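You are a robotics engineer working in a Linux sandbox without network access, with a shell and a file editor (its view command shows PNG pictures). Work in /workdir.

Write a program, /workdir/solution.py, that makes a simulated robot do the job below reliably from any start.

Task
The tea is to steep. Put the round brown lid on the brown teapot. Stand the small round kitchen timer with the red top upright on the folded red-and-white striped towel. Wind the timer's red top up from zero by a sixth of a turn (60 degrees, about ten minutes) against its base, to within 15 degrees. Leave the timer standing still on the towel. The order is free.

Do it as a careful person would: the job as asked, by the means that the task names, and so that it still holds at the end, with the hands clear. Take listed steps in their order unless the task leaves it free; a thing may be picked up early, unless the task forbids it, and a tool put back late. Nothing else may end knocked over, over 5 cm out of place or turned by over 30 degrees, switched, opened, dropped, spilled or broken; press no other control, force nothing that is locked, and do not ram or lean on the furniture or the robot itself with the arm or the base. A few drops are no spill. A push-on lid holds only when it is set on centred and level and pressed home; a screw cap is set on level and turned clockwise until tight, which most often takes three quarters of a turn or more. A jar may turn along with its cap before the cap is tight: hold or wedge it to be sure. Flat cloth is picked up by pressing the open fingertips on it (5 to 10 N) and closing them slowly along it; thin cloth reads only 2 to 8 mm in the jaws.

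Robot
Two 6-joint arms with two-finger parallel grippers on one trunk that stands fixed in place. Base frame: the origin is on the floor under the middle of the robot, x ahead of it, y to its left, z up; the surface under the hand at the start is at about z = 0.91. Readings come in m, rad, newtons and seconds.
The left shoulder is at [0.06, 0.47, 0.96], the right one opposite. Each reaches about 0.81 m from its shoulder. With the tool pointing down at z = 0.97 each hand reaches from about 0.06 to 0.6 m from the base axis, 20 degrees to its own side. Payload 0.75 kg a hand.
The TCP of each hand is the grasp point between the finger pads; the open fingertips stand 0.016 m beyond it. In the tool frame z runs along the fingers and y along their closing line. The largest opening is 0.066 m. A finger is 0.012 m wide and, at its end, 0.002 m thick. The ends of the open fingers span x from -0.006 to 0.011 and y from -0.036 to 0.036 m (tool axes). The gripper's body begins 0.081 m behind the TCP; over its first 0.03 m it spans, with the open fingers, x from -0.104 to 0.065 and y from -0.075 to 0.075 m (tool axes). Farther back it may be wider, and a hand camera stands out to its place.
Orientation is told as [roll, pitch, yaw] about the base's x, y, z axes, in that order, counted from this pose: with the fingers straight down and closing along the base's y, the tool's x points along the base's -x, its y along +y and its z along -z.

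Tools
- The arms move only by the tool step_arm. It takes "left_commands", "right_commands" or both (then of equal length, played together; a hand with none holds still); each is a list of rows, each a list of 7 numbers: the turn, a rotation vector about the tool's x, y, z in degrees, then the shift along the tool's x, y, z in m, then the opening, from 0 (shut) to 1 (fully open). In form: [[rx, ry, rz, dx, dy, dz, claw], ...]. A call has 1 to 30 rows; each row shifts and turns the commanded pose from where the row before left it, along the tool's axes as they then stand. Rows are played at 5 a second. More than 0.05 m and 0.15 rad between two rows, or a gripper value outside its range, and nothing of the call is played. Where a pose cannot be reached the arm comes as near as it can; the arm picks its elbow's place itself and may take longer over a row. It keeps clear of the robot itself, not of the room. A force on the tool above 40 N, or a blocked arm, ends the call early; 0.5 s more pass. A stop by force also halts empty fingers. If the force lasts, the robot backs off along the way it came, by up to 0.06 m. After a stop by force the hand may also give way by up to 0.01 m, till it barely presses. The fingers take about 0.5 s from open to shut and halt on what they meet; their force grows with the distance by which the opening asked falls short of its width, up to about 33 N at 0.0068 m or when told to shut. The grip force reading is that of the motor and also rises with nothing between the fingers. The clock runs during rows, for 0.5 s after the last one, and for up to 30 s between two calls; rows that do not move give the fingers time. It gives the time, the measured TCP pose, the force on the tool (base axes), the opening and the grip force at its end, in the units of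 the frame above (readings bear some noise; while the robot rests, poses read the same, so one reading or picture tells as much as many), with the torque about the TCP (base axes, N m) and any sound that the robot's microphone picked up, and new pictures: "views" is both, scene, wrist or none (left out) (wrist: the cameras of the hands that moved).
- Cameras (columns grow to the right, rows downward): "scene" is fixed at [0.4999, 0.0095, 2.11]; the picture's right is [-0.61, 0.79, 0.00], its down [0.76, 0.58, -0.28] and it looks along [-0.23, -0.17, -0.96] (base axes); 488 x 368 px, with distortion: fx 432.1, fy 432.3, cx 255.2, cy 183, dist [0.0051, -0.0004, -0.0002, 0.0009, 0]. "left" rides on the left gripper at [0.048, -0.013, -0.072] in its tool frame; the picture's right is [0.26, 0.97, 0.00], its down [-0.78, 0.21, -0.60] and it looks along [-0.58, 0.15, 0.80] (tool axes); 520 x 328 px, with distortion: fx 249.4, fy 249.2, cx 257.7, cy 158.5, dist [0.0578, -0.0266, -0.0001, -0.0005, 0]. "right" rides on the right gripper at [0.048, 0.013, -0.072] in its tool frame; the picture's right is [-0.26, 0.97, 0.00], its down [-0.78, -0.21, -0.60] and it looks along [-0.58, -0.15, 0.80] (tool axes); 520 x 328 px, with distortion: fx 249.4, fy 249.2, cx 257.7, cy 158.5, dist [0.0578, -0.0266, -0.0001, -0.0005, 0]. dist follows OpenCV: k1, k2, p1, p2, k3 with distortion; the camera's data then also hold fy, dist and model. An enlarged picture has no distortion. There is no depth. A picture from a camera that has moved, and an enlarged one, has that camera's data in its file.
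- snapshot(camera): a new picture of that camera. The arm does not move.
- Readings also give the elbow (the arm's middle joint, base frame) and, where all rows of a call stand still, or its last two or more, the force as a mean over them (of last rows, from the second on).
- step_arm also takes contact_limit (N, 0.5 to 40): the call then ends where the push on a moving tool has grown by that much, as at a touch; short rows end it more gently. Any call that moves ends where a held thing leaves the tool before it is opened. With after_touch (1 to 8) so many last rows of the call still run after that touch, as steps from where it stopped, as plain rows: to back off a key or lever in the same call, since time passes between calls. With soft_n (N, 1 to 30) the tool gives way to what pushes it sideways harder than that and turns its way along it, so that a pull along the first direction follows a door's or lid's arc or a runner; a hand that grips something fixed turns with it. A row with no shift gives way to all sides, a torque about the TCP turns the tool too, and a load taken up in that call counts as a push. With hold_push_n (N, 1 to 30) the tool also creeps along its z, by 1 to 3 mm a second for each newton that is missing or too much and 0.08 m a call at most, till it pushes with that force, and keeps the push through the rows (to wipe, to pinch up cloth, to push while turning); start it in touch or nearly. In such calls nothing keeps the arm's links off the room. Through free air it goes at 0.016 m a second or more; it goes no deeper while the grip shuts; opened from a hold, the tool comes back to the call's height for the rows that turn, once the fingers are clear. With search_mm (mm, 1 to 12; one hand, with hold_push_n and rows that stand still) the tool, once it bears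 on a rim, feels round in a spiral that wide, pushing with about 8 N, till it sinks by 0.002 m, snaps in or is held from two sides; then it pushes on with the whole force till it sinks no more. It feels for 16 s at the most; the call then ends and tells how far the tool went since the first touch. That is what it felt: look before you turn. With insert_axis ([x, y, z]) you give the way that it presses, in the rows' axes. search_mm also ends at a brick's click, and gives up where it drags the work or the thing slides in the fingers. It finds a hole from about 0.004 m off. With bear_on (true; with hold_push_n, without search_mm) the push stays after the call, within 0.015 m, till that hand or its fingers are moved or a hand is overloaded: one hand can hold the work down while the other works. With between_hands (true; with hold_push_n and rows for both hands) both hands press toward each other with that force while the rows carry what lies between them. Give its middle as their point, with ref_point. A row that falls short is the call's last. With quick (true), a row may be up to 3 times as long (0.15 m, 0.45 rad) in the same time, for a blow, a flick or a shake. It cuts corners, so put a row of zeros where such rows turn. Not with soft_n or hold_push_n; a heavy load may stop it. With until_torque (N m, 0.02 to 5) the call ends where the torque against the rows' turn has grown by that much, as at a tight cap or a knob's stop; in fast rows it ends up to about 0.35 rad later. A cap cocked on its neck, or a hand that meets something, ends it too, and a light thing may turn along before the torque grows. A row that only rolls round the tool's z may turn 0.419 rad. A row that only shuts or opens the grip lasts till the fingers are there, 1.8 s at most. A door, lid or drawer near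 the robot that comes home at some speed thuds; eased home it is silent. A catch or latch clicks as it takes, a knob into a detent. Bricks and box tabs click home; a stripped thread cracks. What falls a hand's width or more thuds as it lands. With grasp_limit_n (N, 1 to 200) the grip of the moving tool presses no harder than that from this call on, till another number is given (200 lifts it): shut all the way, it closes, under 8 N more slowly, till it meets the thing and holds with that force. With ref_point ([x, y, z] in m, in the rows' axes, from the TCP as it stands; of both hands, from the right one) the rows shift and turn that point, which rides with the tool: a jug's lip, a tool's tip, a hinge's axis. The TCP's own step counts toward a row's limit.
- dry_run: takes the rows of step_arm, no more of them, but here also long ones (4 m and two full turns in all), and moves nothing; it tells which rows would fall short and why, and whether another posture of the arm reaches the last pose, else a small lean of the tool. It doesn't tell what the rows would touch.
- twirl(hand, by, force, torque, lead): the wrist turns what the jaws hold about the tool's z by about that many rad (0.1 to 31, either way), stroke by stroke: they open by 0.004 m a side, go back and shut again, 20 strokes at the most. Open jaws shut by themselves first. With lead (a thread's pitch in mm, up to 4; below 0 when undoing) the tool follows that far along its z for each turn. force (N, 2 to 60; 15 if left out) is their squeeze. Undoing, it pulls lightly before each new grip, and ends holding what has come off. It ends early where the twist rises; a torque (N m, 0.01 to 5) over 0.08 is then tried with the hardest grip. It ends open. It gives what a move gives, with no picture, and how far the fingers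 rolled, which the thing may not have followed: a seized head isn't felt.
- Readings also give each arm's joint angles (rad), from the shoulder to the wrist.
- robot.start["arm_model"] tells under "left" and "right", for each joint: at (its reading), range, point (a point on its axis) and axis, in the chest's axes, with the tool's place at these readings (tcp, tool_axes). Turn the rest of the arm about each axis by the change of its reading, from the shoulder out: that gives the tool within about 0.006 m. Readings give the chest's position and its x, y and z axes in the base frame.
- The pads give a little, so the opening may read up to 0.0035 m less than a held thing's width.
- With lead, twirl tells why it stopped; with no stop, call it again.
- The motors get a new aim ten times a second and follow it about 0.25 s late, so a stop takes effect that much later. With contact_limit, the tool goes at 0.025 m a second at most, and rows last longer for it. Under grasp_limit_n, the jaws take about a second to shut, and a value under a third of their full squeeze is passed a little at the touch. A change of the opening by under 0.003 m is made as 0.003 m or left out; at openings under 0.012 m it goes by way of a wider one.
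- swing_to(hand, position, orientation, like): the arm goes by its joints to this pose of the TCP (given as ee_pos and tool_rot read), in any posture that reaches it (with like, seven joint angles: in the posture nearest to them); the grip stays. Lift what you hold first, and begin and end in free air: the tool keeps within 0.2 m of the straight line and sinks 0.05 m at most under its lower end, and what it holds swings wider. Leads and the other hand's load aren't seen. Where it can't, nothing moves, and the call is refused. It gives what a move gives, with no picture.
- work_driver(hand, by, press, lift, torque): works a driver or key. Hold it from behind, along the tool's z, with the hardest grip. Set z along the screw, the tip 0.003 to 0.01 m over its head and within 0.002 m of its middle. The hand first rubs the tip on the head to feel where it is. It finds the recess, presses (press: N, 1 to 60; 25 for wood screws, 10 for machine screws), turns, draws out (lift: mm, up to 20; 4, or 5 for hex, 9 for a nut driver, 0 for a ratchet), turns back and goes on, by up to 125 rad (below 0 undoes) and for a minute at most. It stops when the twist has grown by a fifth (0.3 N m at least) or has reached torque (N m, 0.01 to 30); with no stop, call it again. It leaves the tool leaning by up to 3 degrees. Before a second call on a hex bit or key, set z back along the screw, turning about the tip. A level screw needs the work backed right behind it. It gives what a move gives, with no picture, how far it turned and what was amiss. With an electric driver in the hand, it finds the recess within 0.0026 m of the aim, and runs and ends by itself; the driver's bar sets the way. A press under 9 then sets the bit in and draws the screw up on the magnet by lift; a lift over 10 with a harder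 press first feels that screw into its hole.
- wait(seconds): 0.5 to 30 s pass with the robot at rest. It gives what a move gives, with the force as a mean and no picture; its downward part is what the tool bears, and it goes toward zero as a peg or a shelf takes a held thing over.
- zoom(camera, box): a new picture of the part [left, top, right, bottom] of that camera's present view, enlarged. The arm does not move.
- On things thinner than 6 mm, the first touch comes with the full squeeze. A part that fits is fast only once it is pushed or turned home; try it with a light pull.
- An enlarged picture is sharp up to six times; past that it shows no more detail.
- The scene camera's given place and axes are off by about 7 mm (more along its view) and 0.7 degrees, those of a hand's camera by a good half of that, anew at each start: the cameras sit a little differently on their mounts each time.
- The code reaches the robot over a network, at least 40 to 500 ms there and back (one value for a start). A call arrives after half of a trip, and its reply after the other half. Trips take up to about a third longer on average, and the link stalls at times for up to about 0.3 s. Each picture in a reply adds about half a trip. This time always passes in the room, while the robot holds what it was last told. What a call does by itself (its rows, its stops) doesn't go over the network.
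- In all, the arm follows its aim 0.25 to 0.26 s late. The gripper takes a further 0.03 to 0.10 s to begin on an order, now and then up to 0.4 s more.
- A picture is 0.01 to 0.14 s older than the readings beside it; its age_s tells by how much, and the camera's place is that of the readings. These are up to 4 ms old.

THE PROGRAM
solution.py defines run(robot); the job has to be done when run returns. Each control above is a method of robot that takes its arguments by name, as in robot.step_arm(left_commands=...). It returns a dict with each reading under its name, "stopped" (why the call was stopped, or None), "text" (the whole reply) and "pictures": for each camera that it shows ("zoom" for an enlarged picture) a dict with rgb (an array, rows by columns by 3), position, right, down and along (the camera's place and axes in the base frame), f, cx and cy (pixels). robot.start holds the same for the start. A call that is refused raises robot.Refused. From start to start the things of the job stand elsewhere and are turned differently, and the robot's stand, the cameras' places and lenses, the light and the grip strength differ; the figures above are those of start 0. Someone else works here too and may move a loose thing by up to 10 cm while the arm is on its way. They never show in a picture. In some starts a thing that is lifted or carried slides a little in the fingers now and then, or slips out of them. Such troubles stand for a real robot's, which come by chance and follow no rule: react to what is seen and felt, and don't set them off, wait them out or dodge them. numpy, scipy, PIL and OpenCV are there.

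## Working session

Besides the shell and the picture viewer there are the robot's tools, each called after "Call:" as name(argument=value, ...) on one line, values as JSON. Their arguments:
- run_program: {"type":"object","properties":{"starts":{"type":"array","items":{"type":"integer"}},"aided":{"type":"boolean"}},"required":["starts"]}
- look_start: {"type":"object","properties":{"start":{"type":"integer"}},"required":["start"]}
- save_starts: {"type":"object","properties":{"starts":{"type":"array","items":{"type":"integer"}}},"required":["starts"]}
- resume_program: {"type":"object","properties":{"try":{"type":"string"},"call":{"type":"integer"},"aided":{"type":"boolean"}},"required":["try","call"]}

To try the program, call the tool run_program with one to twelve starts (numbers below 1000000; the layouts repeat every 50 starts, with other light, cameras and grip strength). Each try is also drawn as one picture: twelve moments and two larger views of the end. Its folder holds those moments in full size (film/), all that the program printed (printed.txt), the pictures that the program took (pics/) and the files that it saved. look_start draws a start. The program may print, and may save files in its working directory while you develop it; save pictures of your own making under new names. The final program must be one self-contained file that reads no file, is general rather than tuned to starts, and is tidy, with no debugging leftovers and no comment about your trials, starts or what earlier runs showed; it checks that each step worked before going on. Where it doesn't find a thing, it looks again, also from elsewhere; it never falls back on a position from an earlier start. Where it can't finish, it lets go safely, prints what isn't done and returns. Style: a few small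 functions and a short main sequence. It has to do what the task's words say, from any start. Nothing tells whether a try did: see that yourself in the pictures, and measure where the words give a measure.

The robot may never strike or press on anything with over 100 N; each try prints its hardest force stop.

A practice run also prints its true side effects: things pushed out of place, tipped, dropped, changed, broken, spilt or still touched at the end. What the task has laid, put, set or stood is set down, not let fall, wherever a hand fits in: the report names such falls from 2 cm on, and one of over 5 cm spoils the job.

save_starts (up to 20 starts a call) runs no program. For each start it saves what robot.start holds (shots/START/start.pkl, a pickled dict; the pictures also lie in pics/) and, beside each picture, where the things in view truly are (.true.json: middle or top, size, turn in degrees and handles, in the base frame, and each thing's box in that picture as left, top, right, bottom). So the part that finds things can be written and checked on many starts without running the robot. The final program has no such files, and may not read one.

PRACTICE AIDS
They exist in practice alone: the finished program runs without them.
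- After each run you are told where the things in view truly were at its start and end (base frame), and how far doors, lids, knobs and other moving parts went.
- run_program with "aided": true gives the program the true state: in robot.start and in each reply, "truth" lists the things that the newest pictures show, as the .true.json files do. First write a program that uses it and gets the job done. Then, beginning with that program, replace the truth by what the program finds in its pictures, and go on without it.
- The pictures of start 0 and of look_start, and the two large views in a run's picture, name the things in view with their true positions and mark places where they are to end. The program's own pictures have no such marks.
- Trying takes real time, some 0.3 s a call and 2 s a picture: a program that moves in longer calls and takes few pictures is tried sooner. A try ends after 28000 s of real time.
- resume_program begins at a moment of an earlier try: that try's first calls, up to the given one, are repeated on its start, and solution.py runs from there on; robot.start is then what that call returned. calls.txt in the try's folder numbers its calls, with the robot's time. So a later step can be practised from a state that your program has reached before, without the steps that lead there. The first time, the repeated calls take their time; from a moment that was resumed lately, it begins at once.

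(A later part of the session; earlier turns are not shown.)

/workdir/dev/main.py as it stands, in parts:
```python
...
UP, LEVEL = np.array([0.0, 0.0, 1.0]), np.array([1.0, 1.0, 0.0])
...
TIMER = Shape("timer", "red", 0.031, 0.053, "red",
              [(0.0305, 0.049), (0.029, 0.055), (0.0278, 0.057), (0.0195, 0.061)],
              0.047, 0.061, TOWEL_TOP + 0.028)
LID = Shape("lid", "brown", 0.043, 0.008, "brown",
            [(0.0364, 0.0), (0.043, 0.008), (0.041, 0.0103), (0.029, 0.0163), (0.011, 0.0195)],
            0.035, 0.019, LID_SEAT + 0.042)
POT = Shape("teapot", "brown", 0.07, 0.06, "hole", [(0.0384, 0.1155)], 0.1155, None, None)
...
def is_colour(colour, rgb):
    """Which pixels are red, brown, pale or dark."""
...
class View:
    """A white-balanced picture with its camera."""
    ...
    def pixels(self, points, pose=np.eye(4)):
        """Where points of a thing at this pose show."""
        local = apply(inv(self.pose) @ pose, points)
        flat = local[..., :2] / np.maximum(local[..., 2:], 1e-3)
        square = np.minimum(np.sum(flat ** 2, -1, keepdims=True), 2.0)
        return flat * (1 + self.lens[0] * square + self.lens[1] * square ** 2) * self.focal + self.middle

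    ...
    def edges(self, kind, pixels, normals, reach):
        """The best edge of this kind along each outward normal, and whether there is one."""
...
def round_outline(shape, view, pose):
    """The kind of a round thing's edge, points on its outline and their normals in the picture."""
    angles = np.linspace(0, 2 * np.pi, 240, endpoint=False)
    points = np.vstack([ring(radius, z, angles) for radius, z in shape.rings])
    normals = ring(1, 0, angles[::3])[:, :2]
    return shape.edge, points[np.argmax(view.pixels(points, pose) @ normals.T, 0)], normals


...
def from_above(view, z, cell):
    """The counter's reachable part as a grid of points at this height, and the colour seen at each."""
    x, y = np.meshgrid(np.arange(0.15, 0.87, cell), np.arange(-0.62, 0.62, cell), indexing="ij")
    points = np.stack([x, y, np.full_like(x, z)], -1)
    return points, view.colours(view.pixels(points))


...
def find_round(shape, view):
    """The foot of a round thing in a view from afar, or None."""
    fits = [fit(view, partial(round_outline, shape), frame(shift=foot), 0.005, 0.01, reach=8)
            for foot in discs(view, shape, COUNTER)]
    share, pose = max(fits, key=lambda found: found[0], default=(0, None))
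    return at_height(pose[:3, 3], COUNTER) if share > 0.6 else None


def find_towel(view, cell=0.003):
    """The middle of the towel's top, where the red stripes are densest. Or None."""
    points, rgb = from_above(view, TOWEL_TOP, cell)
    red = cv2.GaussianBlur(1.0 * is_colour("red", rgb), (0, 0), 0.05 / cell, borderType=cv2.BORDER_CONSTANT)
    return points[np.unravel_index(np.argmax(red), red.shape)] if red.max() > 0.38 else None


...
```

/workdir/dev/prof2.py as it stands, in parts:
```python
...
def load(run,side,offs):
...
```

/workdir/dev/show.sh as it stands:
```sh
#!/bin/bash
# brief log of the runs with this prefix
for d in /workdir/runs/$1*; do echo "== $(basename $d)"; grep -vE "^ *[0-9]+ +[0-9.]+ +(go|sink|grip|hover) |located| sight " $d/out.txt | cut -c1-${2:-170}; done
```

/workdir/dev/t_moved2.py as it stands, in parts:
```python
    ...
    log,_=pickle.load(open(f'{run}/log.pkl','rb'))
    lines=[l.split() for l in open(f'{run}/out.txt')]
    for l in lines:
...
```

```bash
cd /workdir && dev/show.sh 014 | cut -c1-150
```

```text
== 014_start1
 22  29.2 has_moved False 0.0 0.0 teapot:[0.62, -0.194, 0.969] yaw90.0 tilt0 
 25  35.9 held lid share 0.575 change [ 0.1  1.3 -1. ] [-0.4  0.9 -0.5] foot [22.2  0.  34.9]
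 26  35.9 has_moved False 0.0 0.0 teapot:[0.62, -0.194, 0.969] yaw90.0 tilt0 lid-mouth [-3.1 -1.8 41. ] tilt 4
 31  39.9 ALIGN believed [-1.   0.6 12.4] lid-mouth [-3.6 -0.4 13. ] tilt 2 lean 0.6453
 37  48.4 covered True 1.0 1.0694 lid-mouth [-2.2 -0.   0. ] tilt 0
 56  76.3 scale [np.float64(160.5), np.float64(60.5)] share 0.875 kitchen timer:[0.289, 0.044, 0.927] yaw-110.0 tilt0 dial:61.4
 59  79.6 scale [np.float64(160.7), np.float64(60.5)] share 0.8875 kitchen timer:[0.289, 0.044, 0.927] yaw-110.0 tilt0 dial:61.1
 62  83.2 on_towel False kitchen timer:[0.289, 0.044, 0.927] yaw-110.0 tilt0 dial:60.7 folded tea towel:[0.46, 0.01, 0.918] yaw-90.0 tilt0
 64  88.0 towel [ 0.45  -0.002  0.927] folded tea towel:[0.46, 0.01, 0.918] yaw-90.0 tilt0
 77 102.6 has_moved False 0.0 0.0004 folded tea towel:[0.46, 0.01, 0.918] yaw-90.0 tilt0 
 79 106.5 STOPPED step_arm stopped in row 6 (right hand): the held thing left the tool; the commanded pose is now the measured one
 79 106.5 FAILED stopped in row 6 (right hand): the held thing left the tool; the commanded pose is now the measured one
 84 113.3 on_towel False kitchen timer:[0.349, 0.023, 0.927] yaw-110.0 tilt0 dial:57.7 folded tea towel:[0.463, 0.009, 0.918] yaw-90.0 tilt0
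 86 118.0 towel [0.441 0.007 0.927] folded tea towel:[0.463, 0.009, 0.918] yaw-90.0 tilt0
101 133.6 has_moved False 0.005 0.0132 folded tea towel:[0.466, 0.009, 0.918] yaw-90.0 tilt0 
104 137.5 held timer share 0.725 change [-0.5  0.6  0.8] [ 0.5 -0.4 -0. ] foot [21.9  0.2 46.5]
105 137.5 has_moved False 0.0035 0.0218 folded tea towel:[0.466, 0.009, 0.918] yaw-90.0 tilt0 
113 148.6 on_towel True kitchen timer:[0.444, 0.006, 0.944] yaw-118.0 tilt0 dial:55.2 folded tea towel:[0.466, 0.009, 0.918] yaw-90.0 tilt0
113 148.6 END kitchen timer:[0.444, 0.006, 0.944] yaw-118.0 tilt0 dial:55.2 folded tea towel:[0.466, 0.009, 0.918] yaw-90.0 tilt0 lid-mouth [-2.2 -0. 
== 014_start10
  7  11.2 FAILED the lid is not where it was
 27  40.6 has_moved False 0.0 0.0 teapot:[0.696, -0.105, 0.969] yaw-89.0 tilt0 
 30  48.2 held lid share 0.5875 change [ 0.5 -0.2 -3. ] [-0.6  0.4  1. ] foot [31.4  0.1 27.4]
 31  48.2 has_moved False 0.0 0.0 teapot:[0.696, -0.105, 0.969] yaw-89.0 tilt0 lid-mouth [-3.2  0.7 38. ] tilt 3
 34  50.9 ALIGN believed [ 0.5  0.4 11.9] lid-mouth [-3.2  0.7 11. ] tilt 1 lean 1.0129
 40  60.5 covered True 0.9333 1.0947 lid-mouth [-2.3  0.2  0. ] tilt 0
 59  88.5 scale [np.float64(95.0), np.float64(67.5)] share 0.9 kitchen timer:[0.35, 0.197, 0.927] yaw-174.0 tilt0 dial:68.3
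 62  92.2 scale [np.float64(95.7), np.float64(67.3)] share 0.925 kitchen timer:[0.35, 0.197, 0.927] yaw-174.0 tilt0 dial:68.0
 65  95.4 on_towel False kitchen timer:[0.35, 0.197, 0.927] yaw-174.0 tilt0 dial:67.6 folded tea towel:[0.502, 0.007, 0.918] yaw-9.0 tilt0
 67 101.0 towel [0.489 0.004 0.927] folded tea towel:[0.502, 0.007, 0.918] yaw-9.0 tilt0
 80 116.8 has_moved False 0.0 0.0 folded tea towel:[0.502, 0.007, 0.918] yaw-9.0 tilt0 
 83 122.2 held timer share 0.6375 change [ 0.3 -0.   0.1] [ 0.2 -0.9  0.2] foot [25.1  0.4 46.9]
 84 122.2 has_moved False 0.0039 0.0178 folded tea towel:[0.502, 0.007, 0.918] yaw-9.0 tilt0 
 92 133.2 on_towel True kitchen timer:[0.496, 0.008, 0.944] yaw-178.0 tilt0 dial:64.3 folded tea towel:[0.502, 0.007, 0.918] yaw-9.0 tilt0
 92 133.2 END kitchen timer:[0.496, 0.008, 0.944] yaw-178.0 tilt0 dial:64.3 folded tea towel:[0.502, 0.007, 0.918] yaw-9.0 tilt0 lid-mouth [-2.3  0.2 
== 014_start16
  7  10.1 FAILED the lid is not where it was
 29  38.1 has_moved False 0.0 0.0 teapot:[0.67, -0.144, 0.969] yaw90.0 tilt0 
 32  43.8 held lid share 0.3375 change [-1.8 -1.2  0.7] [ 1.5  1.8 -1.1] foot [30.7  1.4 27. ]
 33  43.8 has_moved True 0.0389 0.0011 teapot:[0.67, -0.144, 0.969] yaw90.0 tilt0 lid-mouth [-2.6  1.4 42. ] tilt 3
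 33  43.8 FAILED the place for the lid has moved
 37  49.6 held lid share 0.4 change [ 2.4  0.6 -1.2] [-1.9 -1.2  0.5] foot [28.8  0.3 27.5]
 66  87.3 has_moved False 0.0006 0.0 teapot:[0.67, -0.144, 0.969] yaw90.0 tilt0 
 67  90.0 STOPPED step_arm stopped in row 7 (right hand): the held thing left the tool; the commanded pose is now the measured one
 67  90.0 FAILED stopped in row 7 (right hand): the held thing left the tool; the commanded pose is now the measured one
 89 119.0 has_moved False 0.0 0.0 teapot:[0.67, -0.144, 0.969] yaw90.0 tilt0 
 92 124.8 held lid share 0.3625 change [-2.4 -0.1  0.2] [ 1.2  1.7 -2.2] foot [31.9  1.8 26.8]
 93 124.8 has_moved True 0.0363 0.0004 teapot:[0.67, -0.144, 0.969] yaw90.0 tilt0 lid-mouth [-4.1 -1.2 41. ] tilt 3
 93 124.8 FAILED the place for the lid has moved
 97 130.3 held lid share 0.3875 change [ 2.6  0.2 -0.5] [-2.1 -1.4  0.8] foot [29.8  0.4 27.7]
125 167.1 has_moved False 0.0 0.0 teapot:[0.67, -0.144, 0.969] yaw90.0 tilt0 
128 172.7 held lid share 0.3125 change [-3.4  0.2 -0.3] [ 4.   3.1 -3.2] foot [33.9  3.4 25.5]
129 172.7 has_moved True 0.0363 0.0002 teapot:[0.67, -0.144, 0.969] yaw90.0 tilt0 lid-mouth [-4.1 -1.2 40. ] tilt 3
129 172.7 FAILED the place for the lid has moved
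133 178.3 held lid share 0.3125 change [-2.4 -2.   0.2] [ 1.3  0.7 -1.5] foot [35.2  4.1 24. ]
162 218.0 scale [None, None] share 0.8125 kitchen timer:[0.329, 0.171, 0.927] yaw-51.0 tilt0 dial:65.0
165 223.0 scale [np.float64(-140.5), np.float64(64.0)] share 0.75 kitchen timer:[0.329, 0.171, 0.927] yaw-51.0 tilt0 dial:64.5
168 226.5 on_towel False kitchen timer:[0.329, 0.171, 0.927] yaw-51.0 tilt0 dial:64.1 folded tea towel:[0.483, 0.0, 0.918] yaw13.0 tilt0
170 231.8 towel [0.48  0.013 0.927] folded tea towel:[0.483, 0.0, 0.918] yaw13.0 tilt0
183 246.7 has_moved False 0.0 0.0 folded tea towel:[0.483, 0.0, 0.918] yaw13.0 tilt0 
186 251.9 held timer share 0.5875 change [0.4 0.6 0.3] [ 0.6 -0.   0.3] foot [24.9 -0.4 49.1]
187 251.9 has_moved False 0.0053 0.0347 folded tea towel:[0.483, 0.0, 0.918] yaw13.0 tilt0 
195 262.0 on_towel True kitchen timer:[0.481, 0.005, 0.944] yaw-52.0 tilt0 dial:60.5 folded tea towel:[0.483, 0.0, 0.918] yaw13.0 tilt0
195 262.0 END kitchen timer:[0.481, 0.005, 0.944] yaw-52.0 tilt0 dial:60.5 folded tea towel:[0.483, 0.0, 0.918] yaw13.0 tilt0 
== 014_start28
 20  29.4 has_moved False 0.0 0.0 teapot:[0.714, -0.142, 0.969] yaw81.0 tilt0 
 23  37.0 held lid share 0.4625 change [0.4 0.6 0.4] [-1.   2.4  0.5] foot [31.6 -0.  24.8]
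 24  37.0 has_moved False 0.0 0.0007 teapot:[0.714, -0.142, 0.969] yaw81.0 tilt0 lid-mouth [-2.8  2.6 39. ] tilt 4
 29  42.1 ALIGN believed [ 0.5 -0.7  7.8] lid-mouth [-0.1 -1.  10. ] tilt 2 lean 1.0638
 35  51.2 covered True 0.9667 1.0502 lid-mouth [-0.1 -1.   0. ] tilt 0
 54  79.4 scale [None, None] share 0.85 kitchen timer:[0.423, 0.279, 0.927] yaw175.0 tilt0 dial:63.8
 57  84.8 scale [None, None] share 0.8375 kitchen timer:[0.423, 0.279, 0.927] yaw175.0 tilt0 dial:63.2
 60  89.7 scale [None, None] share 0.9 kitchen timer:[0.423, 0.279, 0.927] yaw175.0 tilt0 dial:62.7
 64 100.4 scale [np.float64(85.5), np.float64(61.2)] share 0.925 kitchen timer:[0.423, 0.279, 0.927] yaw175.0 tilt0 dial:61.7
 67 104.5 on_towel False kitchen timer:[0.423, 0.279, 0.927] yaw175.0 tilt0 dial:61.3 folded tea towel:[0.475, 0.047, 0.918] yaw-70.0 tilt0
 69 109.7 towel [0.477 0.061 0.927] folded tea towel:[0.475, 0.047, 0.918] yaw-70.0 tilt0
 82 126.3 has_moved False 0.0007 0.0 folded tea towel:[0.475, 0.047, 0.918] yaw-70.0 tilt0 
 85 131.9 held timer share 0.8 change [ 0.2  0.5 -1.5] [ 0.3  0.1 -0.2] foot [21.1  0.1 49.3]
 86 131.9 has_moved False 0.0097 0.044 folded tea towel:[0.475, 0.047, 0.918] yaw-70.0 tilt0 
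 95 144.7 on_towel True kitchen timer:[0.47, 0.051, 0.944] yaw156.0 tilt0 dial:57.2 folded tea towel:[0.475, 0.047, 0.918] yaw-70.0 tilt0
 95 144.7 END kitchen timer:[0.47, 0.051, 0.944] yaw156.0 tilt0 dial:57.2 folded tea towel:[0.475, 0.047, 0.918] yaw-70.0 tilt0 lid-mouth [-0.1 -1.   
== 014_start36
 21  30.4 has_moved False 0.0 0.0 teapot:[0.594, -0.19, 0.969] yaw-82.0 tilt0 
 24  37.0 held lid share 0.525 change [-0.2 -0.1  0. ] [-1.   0.5 -1.2] foot [21.2 -0.2 36.5]
 25  37.0 has_moved False 0.0 0.0081 teapot:[0.594, -0.19, 0.969] yaw-82.0 tilt0 lid-mouth [-4.1 -0.2 41. ] tilt 5
 28  39.9 ALIGN believed [ 0.6 -1.  11.3] lid-mouth [-1.4  0.7  9. ] tilt 1 lean 0.5669
 34  48.6 covered True 0.9667 1.0812 lid-mouth [ 0.4 -0.2  0. ] tilt 0
 53  75.8 scale [None, None] share 0.8625 kitchen timer:[0.272, 0.227, 0.927] yaw122.0 tilt0 dial:66.2
 56  81.0 scale [None, None] share 0.75 kitchen timer:[0.272, 0.227, 0.927] yaw122.0 tilt0 dial:65.7
 59  84.9 scale [None, None] share 0.75 kitchen timer:[0.272, 0.227, 0.927] yaw122.0 tilt0 dial:65.3
 63  95.3 scale [np.float64(30.9), np.float64(63.5)] share 0.6625 kitchen timer:[0.272, 0.227, 0.927] yaw122.0 tilt0 dial:64.2
 66  99.1 on_towel False kitchen timer:[0.272, 0.227, 0.927] yaw122.0 tilt0 dial:63.8 folded tea towel:[0.383, 0.044, 0.918] yaw-80.0 tilt0
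 68 104.3 towel [0.375 0.043 0.927] folded tea towel:[0.383, 0.044, 0.918] yaw-80.0 tilt0
 82 120.8 has_moved False 0.0 0.0002 folded tea towel:[0.383, 0.044, 0.918] yaw-80.0 tilt0 
 85 125.8 held timer share 0.775 change [ 0.4  0.2 -0.3] [ 1.   0.8 -0.7] foot [22.7 -0.  49.3]
 86 125.8 has_moved False 0.0022 0.022 folded tea towel:[0.383, 0.044, 0.918] yaw-80.0 tilt0 
 94 136.7 on_towel True kitchen timer:[0.386, 0.046, 0.944] yaw118.0 tilt0 dial:58.9 folded tea towel:[0.383, 0.044, 0.918] yaw-80.0 tilt0
 94 136.7 END kitchen timer:[0.386, 0.046, 0.944] yaw118.0 tilt0 dial:58.9 folded tea towel:[0.383, 0.044, 0.918] yaw-80.0 tilt0 lid-mouth [ 0.4 -0.2 
== 014_start7
 22  32.2 has_moved False 0.0 0.0 teapot:[0.67, -0.294, 0.969] yaw90.0 tilt0 
 25  39.2 held lid share 0.5125 change [0.6 0.8 1.7] [-0.7 -1.5  0.1] foot [23.1  0.  33.8]
 26  39.2 has_moved False 0.0002 0.0288 teapot:[0.67, -0.294, 0.969] yaw90.0 tilt0 lid-mouth [-4. -3. 41.] tilt 4
 31  44.8 ALIGN believed [-0.7  1.4 14.3] lid-mouth [-2.6  1.8 13. ] tilt 2 lean 0.7183
 37  53.8 covered True 0.9667 1.0646 lid-mouth [2.5 1.4 0. ] tilt 0
 49  74.7 FAILED the timer is not in the fingers
 75 116.3 scale [np.float64(189.1), None] share 0.75 kitchen timer:[0.475, 0.051, 0.927] yaw-80.0 tilt0 dial:0.1
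 78 120.7 scale [np.float64(-169.8), np.float64(-0.0)] share 0.85 kitchen timer:[0.475, 0.051, 0.927] yaw-80.0 tilt0 dial:0.1
 95 146.4 scale [np.float64(188.9), np.float64(5.7)] share 0.725 kitchen timer:[0.473, 0.05, 0.927] yaw-80.0 tilt0 dial:66.2
 98 150.7 scale [np.float64(-170.1), np.float64(65.2)] share 0.775 kitchen timer:[0.473, 0.05, 0.927] yaw-80.0 tilt0 dial:65.8
101 154.7 on_towel False kitchen timer:[0.473, 0.05, 0.927] yaw-80.0 tilt0 dial:65.4 folded tea towel:[0.468, -0.093, 0.918] yaw-81.0 tilt0
103 159.9 towel [ 0.468 -0.095  0.927] folded tea towel:[0.468, -0.093, 0.918] yaw-81.0 tilt0
117 178.6 has_moved False 0.0004 0.0031 folded tea towel:[0.468, -0.093, 0.918] yaw-81.0 tilt0 
120 184.3 held timer share 0.75 change [-1.1  1.  -1.4] [1.5 0.8 0.3] foot [30.9  0.2 42.4]
121 184.3 has_moved True 0.0367 0.0347 folded tea towel:[0.468, -0.093, 0.918] yaw-81.0 tilt0 
121 184.3 FAILED the place for the timer has moved
124 189.4 held timer share 0.7375 change [0.8 0.3 0.8] [0.6 0.5 0.9] foot [31.5  0.7 43.3]
135 204.2 on_towel False kitchen timer:[0.473, 0.049, 0.927] yaw-88.0 tilt0 dial:58.8 folded tea towel:[0.468, -0.093, 0.918] yaw-81.0 tilt0
137 209.4 towel [ 0.471 -0.095  0.927] folded tea towel:[0.468, -0.093, 0.918] yaw-81.0 tilt0
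152 229.0 has_moved False 0.0 0.0018 folded tea towel:[0.468, -0.093, 0.918] yaw-81.0 tilt0 
155 234.6 held timer share 0.725 change [-0.9  0.8 -0. ] [ 0.3  0.8 -0.8] foot [28.5  0.3 41.3]
156 234.6 has_moved True 0.0384 0.0323 folded tea towel:[0.468, -0.093, 0.918] yaw-81.0 tilt0 
156 234.6 FAILED the place for the timer has moved
159 240.0 held timer share 0.7375 change [ 0.2 -0.3 -1.2] [-0.4 -0.1  0.1] foot [28.1  0.2 41.4]
171 256.1 on_towel False kitchen timer:[0.475, 0.049, 0.927] yaw-94.0 tilt0 dial:55.4 folded tea towel:[0.468, -0.093, 0.918] yaw-81.0 tilt0
173 261.5 towel [ 0.474 -0.092  0.927] folded tea towel:[0.468, -0.093, 0.918] yaw-81.0 tilt0
186 279.6 has_moved False 0.0002 0.0029 folded tea towel:[0.468, -0.093, 0.918] yaw-81.0 tilt0 
189 284.7 held timer share 0.8 change [-0.6  0.4 -0.5] [-0.3  0.  -0.8] foot [28.1  0.1 40.1]
190 284.7 has_moved True 0.0374 0.033 folded tea towel:[0.468, -0.093, 0.918] yaw-81.0 tilt0 
190 284.7 FAILED the place for the timer has moved
193 289.8 held timer share 0.75 change [-0.   0.   0.7] [ 0.  -0.  -0.1] foot [28.1  0.1 40. ]
201 302.1 on_towel False kitchen timer:[0.475, 0.05, 0.927] yaw-100.0 tilt0 dial:52.2 folded tea towel:[0.468, -0.093, 0.918] yaw-81.0 tilt0
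209 313.7 scale [np.float64(170.8), np.float64(50.5)] share 0.7375 kitchen timer:[0.475, 0.05, 0.927] yaw-100.0 tilt0 dial:51.0
212 317.6 scale [np.float64(171.1), np.float64(50.3)] share 0.85 kitchen timer:[0.475, 0.05, 0.927] yaw-100.0 tilt0 dial:50.7
228 340.3 scale [np.float64(166.8), np.float64(61.3)] share 0.7 kitchen timer:[0.476, 0.05, 0.927] yaw-104.0 tilt0 dial:61.7
231 343.9 scale [np.float64(167.1), np.float64(61.0)] share 0.825 kitchen timer:[0.476, 0.05, 0.927] yaw-104.0 tilt0 dial:61.3
236 353.1 towel [ 0.474 -0.092  0.927] folded tea towel:[0.468, -0.093, 0.918] yaw-81.0 tilt0
250 371.6 has_moved False 0.0002 0.0028 folded tea towel:[0.468, -0.093, 0.918] yaw-81.0 tilt0 
253 376.8 held timer share 0.7625 change [-0.4  0.7 -0.4] [-0.3  1.4 -0.4] foot [29.6  0.2 41.2]
254 376.8 has_moved True 0.0371 0.0316 folded tea towel:[0.468, -0.093, 0.918] yaw-81.0 tilt0 
254 376.8 FAILED the place for the timer has moved
257 381.7 held timer share 0.7875 change [-0.1 -0.1 -0.4] [ 0.  -0.1 -0.1] foot [29.6  0.1 41. ]
267 396.0 on_towel False kitchen timer:[0.475, 0.054, 0.927] yaw-109.0 tilt0 dial:58.2 folded tea towel:[0.468, -0.093, 0.918] yaw-81.0 tilt0
269 401.2 towel [ 0.471 -0.092  0.927] folded tea towel:[0.468, -0.093, 0.918] yaw-81.0 tilt0
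283 420.5 has_moved False 0.0006 0.0029 folded tea towel:[0.468, -0.093, 0.918] yaw-81.0 tilt0 
286 425.9 held timer share 0.7625 change [-0.8  0.8  0. ] [ 1.4 -0.7  0.2] foot [30.9  0.5 42.9]
287 425.9 has_moved True 0.0275 0.0319 folded tea towel:[0.468, -0.093, 0.918] yaw-81.0 tilt0 
287 425.9 FAILED the place for the timer has moved
290 431.0 held timer share 0.7625 change [ 0.2 -0.2 -0.1] [-0.3 -0.1  0.1] foot [30.6  0.4 42.9]
300 444.8 END kitchen timer:[0.478, 0.055, 0.927] yaw-117.0 tilt0 dial:54.3 folded tea towel:[0.468, -0.093, 0.918] yaw-81.0 tilt0 lid-mouth [2.5 1.4 
```

```bash
cd /workdir && sed -n '/^ 37 /,/^ 98 /p' runs/014_start7/out.txt | cut -c1-190; sed -n 1,9p runs/014_start10/out.txt | cut -c1-190;  sed -n 1,13p runs/014_start16/out.txt | cut -c1-190; cat > /tmp/v.py <<'EOF'
import pickle,sys,numpy as np,cv2
sys.path.insert(0,'dev')
from main import *
ims=[]
for run,i in (('014_start16',33),('014_start7',121)):
    log,ex=pickle.load(open(f'runs/{run}/log.pkl','rb'))
    ims.append(log[i][2]['pictures']['scene']['rgb'])
a=np.hstack(ims)
log,ex=pickle.load(open(f'runs/014_start7/log.pkl','rb'))
z=[cv2.resize(log[i][2]['pictures']['zoom']['rgb'],(488,308)) for i in (95,98)]
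cv2.imwrite('dev/m1.png',np.vstack([a,np.hstack(z)])[...,::-1])
EOF
python3 /tmp/v.py
```

```text
 37  53.8 covered True 0.9667 1.0646 lid-mouth [2.5 1.4 0. ] tilt 0
 38  53.8 located timer [0.4019 0.0802 0.91  ]
 39  58.6   go l [0.345 0.145 1.125 0.100 0.000 0.000] miss [-4.1 -3.6 2.4] [0.1 0.0 -0.1] lag [-4 11 -28 3 2 -7] q [0.86 0.21 1.07 0.00 1.76 0.01] F [-11 14 -13] gap 0.066
 40  59.7 sight l timer [1.] raw [0.4093 0.0923 0.9142] -> [0.4094 0.0914 0.9101] [ 0. -0.] offs [ 0.   0.3  0.2  0.1 -0.3  0. ] kitchen timer:[0.408, 0.094, 0.927] yaw-11.0 tilt0 dial:0.0
 41  61.7   go l [0.362 0.154 1.046 0.500 0.300 0.000] miss [-1.0 -1.4 0.1] [0.2 0.4 -0.2] lag [-8 -34 6 5 -16 -11] q [0.81 -0.06 1.75 -0.00 0.95 -0.29] F [10 -12 4] gap 0.066
 42  62.7 sight l timer [1.] raw [0.4065 0.0917 0.9114] -> [0.4061 0.0926 0.9107] [ 0.5 -0.1] offs [-0.   0.4  0.1  0.  -0.  -1.3] kitchen timer:[0.408, 0.094, 0.927] yaw-11.0 tilt0 dial:0.0
 43  66.5   go l [0.380 0.100 1.014 0.200 0.000 0.589] miss [0.3 -1.6 0.8] [0.1 0.1 0.0] lag [2 -5 -12 1 1 2] q [0.91 0.34 1.26 -0.12 1.37 0.67] F [-11 15 -7] gap 0.066
 44  67.5 sight l timer [0.99] raw [0.4053 0.09   0.9081] -> [0.4041 0.0924 0.9092] [-0.   0.3] offs [-0.   0.2  0.2 -0.   0.4 -1.5] kitchen timer:[0.408, 0.094, 0.927] yaw-11.0 tilt0 dial:0
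 45  68.9   go l [0.406 0.092 1.004 0.200 0.000 0.589] miss [-1.9 0.0 2.5] [-0.3 -0.0 0.2] lag [-6 1 -19 2 -1 -1] q [0.88 0.42 1.16 -0.12 1.39 0.67] F [-14 17 -6] gap 0.066
 46  70.3   sink l [0.406 0.093 0.985 0.200 0.000 0.589] miss [-0.9 0.7 -1.1] [-0.0 0.2 -0.1] lag [-2 -1 -6 1 -0 1] q [0.87 0.43 1.22 -0.12 1.32 0.68] F [1 -3 6] gap 0.066
 47  71.6   sink l [0.405 0.091 0.974 0.200 0.000 0.589] miss [0.3 -1.2 -0.1] [-0.3 0.1 -0.2] lag [0 -4 -1 1 -5 -3] q [0.88 0.44 1.24 -0.13 1.29 0.69] F [2 -1 6] gap 0.066
 48  72.8   sink l [0.406 0.091 0.962 0.200 0.000 0.589] miss [0.9 -0.6 -1.4] [0.1 0.2 0.3] lag [-2 -9 2 -2 -3 2] q [0.88 0.45 1.27 -0.12 1.25 0.68] F [2 -3 6] gap 0.066
 49  74.7 FAILED the timer is not in the fingers
 51  78.6   go l [0.398 0.093 1.031 0.200 0.000 0.589] miss [0.2 -2.4 0.5] [0.1 0.2 0.0] lag [0 -47 -10 -0 -2 -5] q [0.89 0.41 1.09 -0.12 1.47 0.67] F [0 2 -9] gap 0.0657
 52  80.2   go l [0.384 0.097 1.147 0.375 0.000 0.589] miss [0.8 -1.6 -1.3] [0.2 0.2 0.1] lag [2 -45 -15 -7 5 -4] q [0.95 0.34 0.85 -0.23 1.64 0.66] F [0 -0 -9] gap 0.0657
 54  82.5 located timer [0.4714 0.0388 0.91  ]
 55  87.1   go l [0.400 0.113 1.115 0.205 0.000 0.000] miss [-1.4 -2.1 2.3] [0.2 0.2 0.1] lag [1 -4 -9 0 -6 1] q [0.81 0.38 0.85 0.00 1.70 0.03] F [-15 16 -14] gap 0.0657
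 56  88.1 sight l timer [0.88] raw [0.4745 0.0527 0.9106] -> [0.4762 0.0525 0.9104] [0.6 0. ] offs [-0.   0.3  0.2 -0.1  0.3 -1.6] kitchen timer:[0.478, 0.053, 0.927] yaw-12.0 tilt0 dial:0.0
 57  90.1   go l [0.427 0.113 1.046 0.500 0.300 0.000] miss [-0.2 1.5 -1.1] [0.2 0.4 -0.3] lag [-0 -44 8 0 -14 -4] q [0.77 0.20 1.44 0.01 1.00 -0.27] F [14 -15 4] gap 0.0657
 58  91.2 sight l timer [0.8] raw [0.4753 0.0543 0.9107] -> [0.4762 0.0538 0.9106] [ 0.3 -0.4] offs [-0.   0.4  0.  -0.2  0.3 -1.3] kitchen timer:[0.478, 0.053, 0.927] yaw-12.0 tilt0 dial:0.
 59  93.7   go l [0.446 0.061 1.011 0.275 0.000 0.589] miss [0.1 0.3 1.8] [0.1 0.0 0.0] lag [5 -6 -11 -6 1 6] q [0.87 0.60 0.85 -0.16 1.46 0.67] F [-16 20 -9] gap 0.0657
 60  94.8 sight l timer [0.96] raw [0.4757 0.0516 0.9092] -> [0.4753 0.0522 0.9095] [-0.   0.1] offs [-0.   0.3  0.1 -0.2  0.4 -1.4] kitchen timer:[0.478, 0.053, 0.927] yaw-12.0 tilt0 dial:0
 61  96.4   go l [0.475 0.052 1.004 0.400 0.000 0.589] miss [0.6 -0.8 0.4] [-0.2 -0.1 -0.3] lag [-7 -11 -8 0 -12 -5] q [0.87 0.64 0.84 -0.25 1.34 0.72] F [-16 19 -6] gap 0.0657
 62  98.0   sink l [0.474 0.054 0.982 0.200 0.000 0.589] miss [-2.9 -0.2 -3.7] [3.4 -5.4 -0.2] lag [-4 -6 -5 2 0 -6] q [0.83 0.67 0.85 -0.12 1.34 0.66] F [2 -4 6] gap 0.0657
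 63  99.0   sink l [0.477 0.053 0.981 0.200 0.000 0.589] miss [-0.1 0.8 -5.2] [3.7 -5.8 0.2] lag [-4 -9 -3 5 -7 -3] q [0.83 0.67 0.85 -0.12 1.33 0.66] F [-6 4 0] gap 0.0657
 64 100.2   sink l [0.475 0.052 0.974 0.200 0.000 0.589] miss [-0.6 -1.0 -0.1] [3.6 -4.8 -0.5] lag [4 -8 -3 -1 -2 -1] q [0.83 0.68 0.85 -0.11 1.33 0.67] F [-2 3 2] gap 0.0657
 65 101.5   sink l [0.477 0.052 0.966 0.200 0.000 0.589] miss [0.7 0.7 2.1] [3.2 -4.7 -0.1] lag [-3 -2 -7 -2 1 -6] q [0.83 0.69 0.85 -0.12 1.32 0.66] F [-2 2 4] gap 0.0657
 66 102.6   sink l [0.474 0.051 0.961 0.200 0.000 0.589] miss [-0.7 -2.0 -3.0] [2.7 -4.1 -0.0] lag [0 -5 -9 1 -2 -0] q [0.83 0.70 0.85 -0.12 1.33 0.66] F [-12 12 -2] gap 0.0657
 67 103.6   sink l [0.476 0.053 0.959 0.200 0.000 0.589] miss [-0.7 0.2 -4.7] [2.6 -4.0 0.5] lag [-3 -7 -9 2 -2 -1] q [0.83 0.70 0.85 -0.12 1.33 0.65] F [-16 17 -6] gap 0.0657
 68 105.3   grip l [0.476 0.053 0.959 0.200 0.000 0.589] miss [0.4 0.2 0.6] [2.8 -4.0 0.4] lag [-2 -7 -7 0 -2 -1] q [0.83 0.70 0.85 -0.12 1.33 0.65] F [2 -2 6] gap 0.0612
 69 106.3   go l [0.476 0.052 0.957 0.300 0.000 0.589] miss [0.2 -0.3 2.7] [0.5 -0.0 0.1] lag [2 -2 -9 -8 2 6] q [0.85 0.70 0.85 -0.17 1.33 0.69] F [-7 8 1] gap 0.0612
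 70 109.2   go l [0.475 0.051 0.957 0.300 0.000 -0.589] miss [0.1 -2.6 3.5] [-0.3 -0.5 -0.2] lag [-5 3 -18 -0 9 -8] q [0.73 0.70 0.86 0.19 1.32 -0.64] F [-20 16 1] gap 0.0612
 72 113.4   go l [0.472 0.066 1.024 0.385 0.000 -0.589] miss [0.4 3.4 -2.0] [0.0 0.1 -0.2] lag [2 -52 -17 2 6 6] q [0.69 0.60 0.85 0.24 1.38 -0.66] F [-1 -0 -8] gap 0.066
 73 115.3   go l [0.437 0.111 1.113 0.310 -0.000 0.000] miss [-0.7 -1.5 0.8] [-0.0 0.1 0.2] lag [0 -43 -15 -1 1 3] q [0.76 0.41 0.84 0.00 1.57 0.02] F [2 -1 -7] gap 0.066
 75 116.3 scale [np.float64(189.1), None] share 0.75 kitchen timer:[0.475, 0.051, 0.927] yaw-80.0 tilt0 dial:0.1
 76 119.7   go l [0.403 0.029 1.106 0.450 -1.149 0.000] miss [-0.8 -1.2 1.6] [0.1 -0.0 0.0] lag [2 -0 -19 4 -7 2] q [0.91 0.44 0.85 0.00 1.39 1.18] F [-12 19 -10] gap 0.066
 78 120.7 scale [np.float64(-169.8), np.float64(-0.0)] share 0.85 kitchen timer:[0.475, 0.051, 0.927] yaw-80.0 tilt0 dial:0.1
 79 124.3   go l [0.445 0.059 1.010 0.275 0.000 0.589] miss [-2.0 -0.9 6.0] [0.2 -0.5 -0.4] lag [-7 11 -29 -1 9 -12] q [0.88 0.59 0.87 -0.16 1.45 0.68] F [-2 1 3] gap 0.066
 80 125.4 sight l timer [0.95] raw [0.4722 0.0494 0.9086] -> [0.4721 0.05   0.9089] [0.2 0.1] offs [-0.   0.2  0.2 -0.2  0.4 -1.4] kitchen timer:[0.475, 0.051, 0.927] yaw-80.0 tilt0 dial:0.1
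 81 126.7   go l [0.472 0.050 1.004 0.395 0.000 0.589] miss [-2.0 1.0 0.8] [0.2 0.1 -0.4] lag [-1 5 -34 -7 0 -1] q [0.87 0.63 0.86 -0.24 1.33 0.72] F [-14 17 -5] gap 0.066
 82 128.2   sink l [0.472 0.052 0.979 0.200 0.000 0.589] miss [-1.9 -0.2 -6.3] [3.6 -5.8 -0.3] lag [-5 -9 -7 4 -6 -9] q [0.84 0.66 0.87 -0.12 1.32 0.67] F [-17 18 -6] gap 0.066
 83 129.2   sink l [0.473 0.051 0.978 0.200 0.000 0.589] miss [0.1 0.5 -7.6] [4.0 -6.1 0.2] lag [-5 -10 -9 7 -2 -6] q [0.83 0.66 0.88 -0.12 1.30 0.66] F [3 -4 6] gap 0.066
 84 130.3   sink l [0.472 0.051 0.976 0.200 0.000 0.589] miss [-0.9 -0.7 2.5] [4.2 -5.6 -0.3] lag [-4 -2 -14 1 8 3] q [0.83 0.66 0.88 -0.11 1.30 0.66] F [-3 4 1] gap 0.066
 85 131.4   sink l [0.473 0.050 0.972 0.200 0.000 0.589] miss [0.5 -0.1 -1.6] [3.6 -5.4 0.3] lag [4 -11 0 -2 -12 -1] q [0.83 0.68 0.87 -0.12 1.31 0.66] F [-12 14 -3] gap 0.066
 86 132.6   sink l [0.472 0.052 0.965 0.200 0.000 0.589] miss [-2.3 0.2 1.7] [3.0 -4.4 -0.1] lag [-4 -4 -6 1 3 2] q [0.83 0.68 0.87 -0.12 1.32 0.66] F [3 -4 6] gap 0.066
 87 133.7   sink l [0.472 0.050 0.961 0.200 0.000 0.589] miss [-0.5 -0.5 -2.5] [3.0 -4.3 -0.3] lag [3 -10 0 -4 -20 -1] q [0.83 0.69 0.87 -0.12 1.32 0.67] F [-16 19 -4] gap 0.066
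 88 135.3   grip l [0.472 0.050 0.961 0.200 0.000 0.589] miss [1.9 -0.9 0.6] [3.3 -4.8 -0.2] lag [1 -10 -0 -2 -10 -2] q [0.84 0.69 0.87 -0.12 1.31 0.67] F [2 -1 5] gap 0.0612
 89 136.3   go l [0.473 0.050 0.956 0.295 0.000 0.589] miss [-0.2 -2.5 5.7] [0.7 -0.1 -0.0] lag [-1 0 -1 -9 -0 2] q [0.85 0.70 0.85 -0.17 1.33 0.69] F [-16 18 1] gap 0.0612
 90 139.3   go l [0.472 0.049 0.956 0.295 0.000 -0.589] miss [-1.3 -0.2 5.6] [-0.5 -0.4 -0.6] lag [-1 8 -15 2 8 -12] q [0.74 0.69 0.86 0.18 1.32 -0.63] F [-19 16 0] gap 0.0612
 92 143.4   go l [0.469 0.064 1.024 0.380 0.000 -0.589] miss [-1.1 1.0 1.4] [0.1 0.2 -0.1] lag [-2 -46 -15 4 -1 2] q [0.70 0.60 0.84 0.24 1.39 -0.65] F [9 -7 -2] gap 0.066
 93 145.4   go l [0.434 0.109 1.112 0.305 0.000 0.000] miss [-1.7 -1.9 -1.1] [0.0 0.2 0.2] lag [-0 -37 -31 -2 8 3] q [0.77 0.40 0.86 0.00 1.57 0.02] F [2 0 -9] gap 0.066
 95 146.4 scale [np.float64(188.9), np.float64(5.7)] share 0.725 kitchen timer:[0.473, 0.05, 0.927] yaw-80.0 tilt0 dial:66.2
 96 149.7   go l [0.400 0.028 1.105 0.445 -1.154 0.000] miss [0.2 -1.8 2.9] [0.4 0.0 0.3] lag [2 -4 -10 0 -9 7] q [0.92 0.44 0.84 0.01 1.40 1.17] F [-10 14 -6] gap 0.066
 98 150.7 scale [np.float64(-170.1), np.float64(65.2)] share 0.775 kitchen timer:[0.473, 0.05, 0.927] yaw-80.0 tilt0 dial:65.8
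  3   3.8 located lid [ 0.5267 -0.2224  0.91  ]
  3   3.8 located teapot [ 0.7068 -0.1137  0.91  ]
  4   7.4   go r [0.450 -0.263 1.080 0.100 0.000 0.000] miss [-0.0 -0.2 1.9] [-0.3 -0.2 0.0] lag [7 -1 -14 -2 -8 -1] q [0.48 0.22 1.21 0.01 1.61 -0.00] F [-16 -9 -10] gap 0.0659
  5   8.3 sight r lid [1.] raw [ 0.5113 -0.2038  0.9132] -> [ 0.506  -0.2256  0.9099] [-0.1 -0.2] offs [ 0.  -0.1 -0.  -2.6  2.3 -0.3] teapot lid:[0.515, -0.217, 0.93] yaw-9.0 tilt0
  6  10.3   go r [0.434 -0.257 1.001 0.500 0.300 0.000] miss [0.2 0.1 0.8] [0.0 0.3 -0.1] lag [5 -35 10 1 -15 7] q [0.52 -0.04 1.90 0.05 0.75 0.30] F [14 7 2] gap 0.0659
  7  11.2 FAILED the lid is not where it was
  8  13.2   go r [0.417 -0.266 1.145 0.500 0.300 0.000] miss [1.0 1.8 -4.5] [-0.1 0.3 0.0] lag [1 -2 -29 1 16 0] q [0.52 -0.12 1.52 0.05 1.21 0.31] F [-9 -6 -11] gap 0.0659
 10  14.9 located lid [ 0.4449 -0.2451  0.91  ]
 10  14.9 located teapot [ 0.7067 -0.1137  0.91  ]
  3   3.7 located lid [ 0.5214 -0.2596  0.91  ]
  3   3.7 located teapot [ 0.6753 -0.1337  0.91  ]
  4   6.8   go r [0.443 -0.295 1.080 0.100 0.000 0.000] miss [-0.3 2.3 0.7] [-0.3 -0.3 -0.3] lag [1 3 -22 -2 -1 -1] q [0.43 0.14 1.33 0.01 1.57 -0.00] F [-13 -6 -7] gap 0.066
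  5   7.6 sight r lid [1.] raw [ 0.517  -0.2761  0.9075] -> [ 0.5167 -0.2733  0.91  ] [-0.  0.] offs [ 0.  -0.2 -0.1  0.4  0.   0. ] teapot lid:[0.517, -0.271, 0.93] yaw12.0 tilt0
  6   9.2   go r [0.442 -0.297 1.001 0.500 0.300 0.000] miss [-0.2 -0.5 -1.1] [-0.0 0.5 0.2] lag [-0 -36 7 -4 -15 9] q [0.42 -0.07 1.94 0.00 0.78 0.29] F [14 7 1] gap 0.066
  7  10.1 FAILED the lid is not where it was
  8  11.8   go r [0.425 -0.305 1.145 0.500 0.300 0.000] miss [1.7 -2.3 -3.4] [0.2 0.6 0.0] lag [4 -9 -16 -1 4 5] q [0.42 -0.15 1.55 -0.00 1.26 0.29] F [-7 -2 -8] gap 0.066
 10  13.4 located lid [ 0.5562 -0.1674  0.91  ]
 10  13.4 located teapot [ 0.6753 -0.1337  0.91  ]
 11  17.2   go r [0.482 -0.213 1.080 0.100 0.000 0.000] miss [-3.4 0.2 2.5] [-0.0 -0.1 -0.1] lag [4 11 -34 3 8 -2] q [0.55 0.44 0.89 -0.01 1.72 -0.00] F [-19 -11 -11] gap 0.066
 12  18.0 sight r lid [1.] raw [ 0.5512 -0.1802  0.9109] -> [ 0.5514 -0.1788  0.9103] [-0.   0.1] offs [-0.  -0.  -0.2  0.5 -0.1  0. ] teapot lid:[0.551, -0.177, 0.93] yaw15.0 tilt0
 13  19.9   go r [0.480 -0.212 1.001 0.500 0.300 0.000] miss [0.2 1.6 1.0] [-0.0 0.4 -0.1] lag [2 -41 13 0 -20 5] q [0.55 0.16 1.64 -0.01 0.85 0.30] F [15 10 2] gap 0.066
 14  20.7 sight r lid [0.94] raw [ 0.552  -0.1796  0.9082] -> [ 0.5534 -0.1796  0.909 ] [ 0.1 -0.1] offs [ 0.   0.  -0.4  0.4 -0.2 -0. ] teapot lid:[0.551, -0.177, 0.93] yaw15.0 tilt0
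```

View /workdir/dev/m1.png

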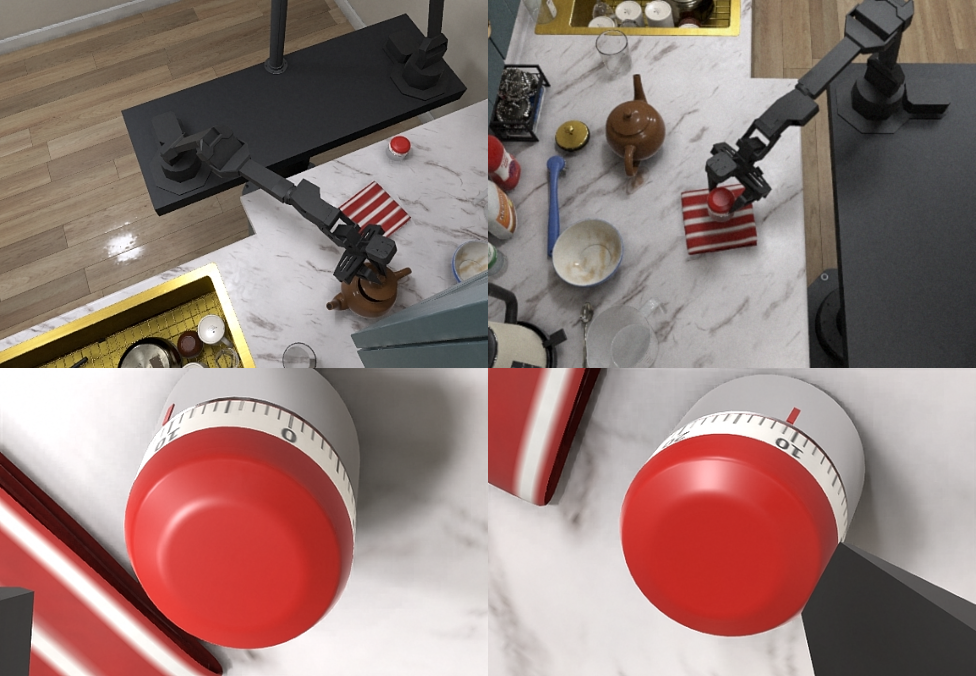

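```bash
cd /workdir && cat > dev/t_held.py <<'EOF'
import pickle,sys,glob,numpy as np,cv2
sys.path.insert(0,'dev')
from main import *
ims=[]
for spec in sys.argv[1:]:
    run,i=spec.split(':'); i=int(i)
    log,ex=pickle.load(open(f'runs/{run}/log.pkl','rb'))
    e=[e for e in ex if e[0]=='view' and e[1]==i][0]; hd=[e for e in ex if e[0]=='held' and e[1]==i][0]
    v=View(log[i][2]['pictures'][e[4]],e[2]); shape=LID if hd[2]=='lid' else TIMER
    im=cv2.resize(np.clip(v.rgb*1.3,0,255).astype(np.uint8),None,fx=2,fy=2)
    for P,c in ((hd[3],(0,255,0)),(hd[4],(0,128,255))):
        k,pts,n=round_outline(shape,v,hd[5]@P)
        for p in v.pixels(pts,hd[5]@P): cv2.circle(im,tuple((2*p+0.5).astype(int)),1,c,-1)
    ed,f=v.edges(k,v.pixels(pts,hd[5]@hd[4]),n,6)
    for p in ed[f]: cv2.circle(im,tuple((2*p+0.5).astype(int)),1,(255,255,0),-1)
    c=(2*v.pixels(np.zeros(3),hd[5]@hd[3])).astype(int); c=np.clip(c,(260,200),(780,456))
    ims.append(im[c[1]-200:c[1]+200,c[0]-260:c[0]+260])
while len(ims)%3: ims.append(ims[0]*0)
cv2.imwrite('dev/m1.png',np.vstack([np.hstack(ims[k:k+3]) for k in range(0,len(ims),3)])[...,::-1])
EOF
python3 dev/t_held.py 014_start16:32 014_start16:128 014_start28:23 014_start10:30 014_start7:25 014_start36:24
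cat > /tmp/v.py <<'EOF'
import pickle,sys,glob,numpy as np
sys.path.insert(0,'dev')
from main import *
for run in sorted(glob.glob('runs/01[34]*')):
    log,_=pickle.load(open(f'{run}/log.pkl','rb'))
    lines=[l.split() for l in open(f'{run}/out.txt')]
    for l in lines:
        if l[2]=='located' and l[3] in('towel','teapot'):
            i=int(l[0]); base=View(log[i][2]['pictures']['scene']); colour='red' if l[3]=='towel' else 'brown'
            spot=find_towel(base) if colour=='red' else find_round(POT,base)+0.06*UP
        if l[2]=='has_moved' and lines[lines.index(l)-1][2]=='hover':
            v=View(log[int(l[0])][2]['pictures']['scene'])
            points,old=from_above(base,spot[2],0.003); m=norm(points-spot,axis=-1)<0.125; old=old[m]; new=from_above(v,spot[2],0.003)[1][m]
            own=is_colour(colour,old)&(old.min(1)<115)
            grey=own&~is_colour(colour,new)
            print(run[5:],l[0],colour,'counter',np.percentile(old.min(1)[~is_colour(colour,old)],[25,50,75]).round(),'over own',np.percentile(new.min(1)[grey],[50,75,90,97]).round(),grey.mean().round(2))
EOF
python3 /tmp/v.py
```

```text
013_start0 27 brown counter [125. 191. 216.] over own [23. 49. 60. 66.] 0.09
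013_start0 173 red counter [179. 199. 218.] over own [54. 71. 78. 82.] 0.12
013_start10 25 brown counter [157. 179. 198.] over own [59. 74. 78. 81.] 0.1
013_start10 99 red counter [178. 198. 215.] over own [ 68.  74.  78. 134.] 0.07
013_start10 128 red counter [178. 199. 215.] over own [ 65.  73.  76. 133.] 0.07
013_start10 157 red counter [178. 199. 215.] over own [ 66.  74.  77. 146.] 0.07
013_start10 186 red counter [178. 199. 215.] over own [ 68.  75.  78. 149.] 0.07
013_start16 26 brown counter [101. 157. 191.] over own [31. 43. 54. 67.] 0.07
013_start16 112 red counter [172. 192. 205.] over own [ 91. 118. 165. 195.] 0.03
013_start16 141 red counter [172. 192. 205.] over own [ 98. 120. 160. 192.] 0.03
013_start16 173 red counter [172. 192. 205.] over own [ 99. 117. 160. 191.] 0.03
013_start16 202 red counter [172. 192. 205.] over own [ 85. 117. 165. 185.] 0.03
013_start16 233 red counter [172. 192. 205.] over own [ 94. 116. 155. 184.] 0.03
013_start21 24 brown counter [148. 185. 209.] over own [60. 76. 84. 87.] 0.16
013_start21 88 red counter [179. 198. 215.] over own [ 68.  72. 139. 183.] 0.05
013_start21 117 red counter [179. 198. 216.] over own [ 67.  71. 146. 187.] 0.04
013_start21 147 red counter [179. 198. 215.] over own [ 67.  72. 131. 192.] 0.05
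013_start21 176 red counter [179. 198. 215.] over own [ 65.  70. 145. 186.] 0.05
013_start21 205 red counter [179. 198. 215.] over own [ 68.  72. 126. 180.] 0.06
013_start22 24 brown counter [149. 165. 178.] over own [45. 75. 80. 82.] 0.13
013_start22 91 red counter [168. 186. 198.] over own [ 58.  63.  68. 130.] 0.1
013_start7 38 brown counter [100. 163. 197.] over own [ 22.  33.  76. 106.] 0.04
014_start1 26 brown counter [140. 179. 199.] over own [ 62.  89.  98. 102.] 0.25
014_start1 105 red counter [161. 182. 196.] over own [ 52.  75.  84. 102.] 0.16
014_start10 31 brown counter [157. 178. 198.] over own [60. 74. 77. 81.] 0.1
014_start10 84 red counter [178. 198. 215.] over own [ 73.  76.  97. 137.] 0.06
014_start16 33 brown counter [ 95. 134. 183.] over own [ 53. 158. 198. 214.] 0.12
014_start16 93 brown counter [ 95. 135. 183.] over own [ 51. 154. 196. 211.] 0.11
014_start16 129 brown counter [ 94. 135. 183.] over own [ 52. 156. 196. 212.] 0.11
014_start16 187 red counter [172. 193. 206.] over own [ 97. 114. 163. 178.] 0.02
014_start28 24 brown counter [135. 173. 197.] over own [30. 38. 60. 78.] 0.04
014_start28 86 red counter [183. 207. 222.] over own [116. 146. 172. 185.] 0.02
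014_start36 25 brown counter [153. 174. 194.] over own [ 63.  79.  98. 101.] 0.24
014_start36 86 red counter [178. 195. 206.] over own [ 46.  55.  93. 132.] 0.05
014_start7 26 brown counter [ 97. 162. 197.] over own [ 19.  36.  82. 103.] 0.04
014_start7 121 red counter [158. 179. 200.] over own [140. 157. 176. 183.] 0.06
014_start7 156 red counter [158. 179. 201.] over own [136. 158. 178. 185.] 0.06
014_start7 190 red counter [158. 180. 202.] over own [134. 153. 175. 185.] 0.06
014_start7 254 red counter [158. 179. 201.] over own [132. 150. 169. 182.] 0.06
014_start7 287 red counter [159. 180. 203.] over own [132. 146. 163. 178.] 0.05
```

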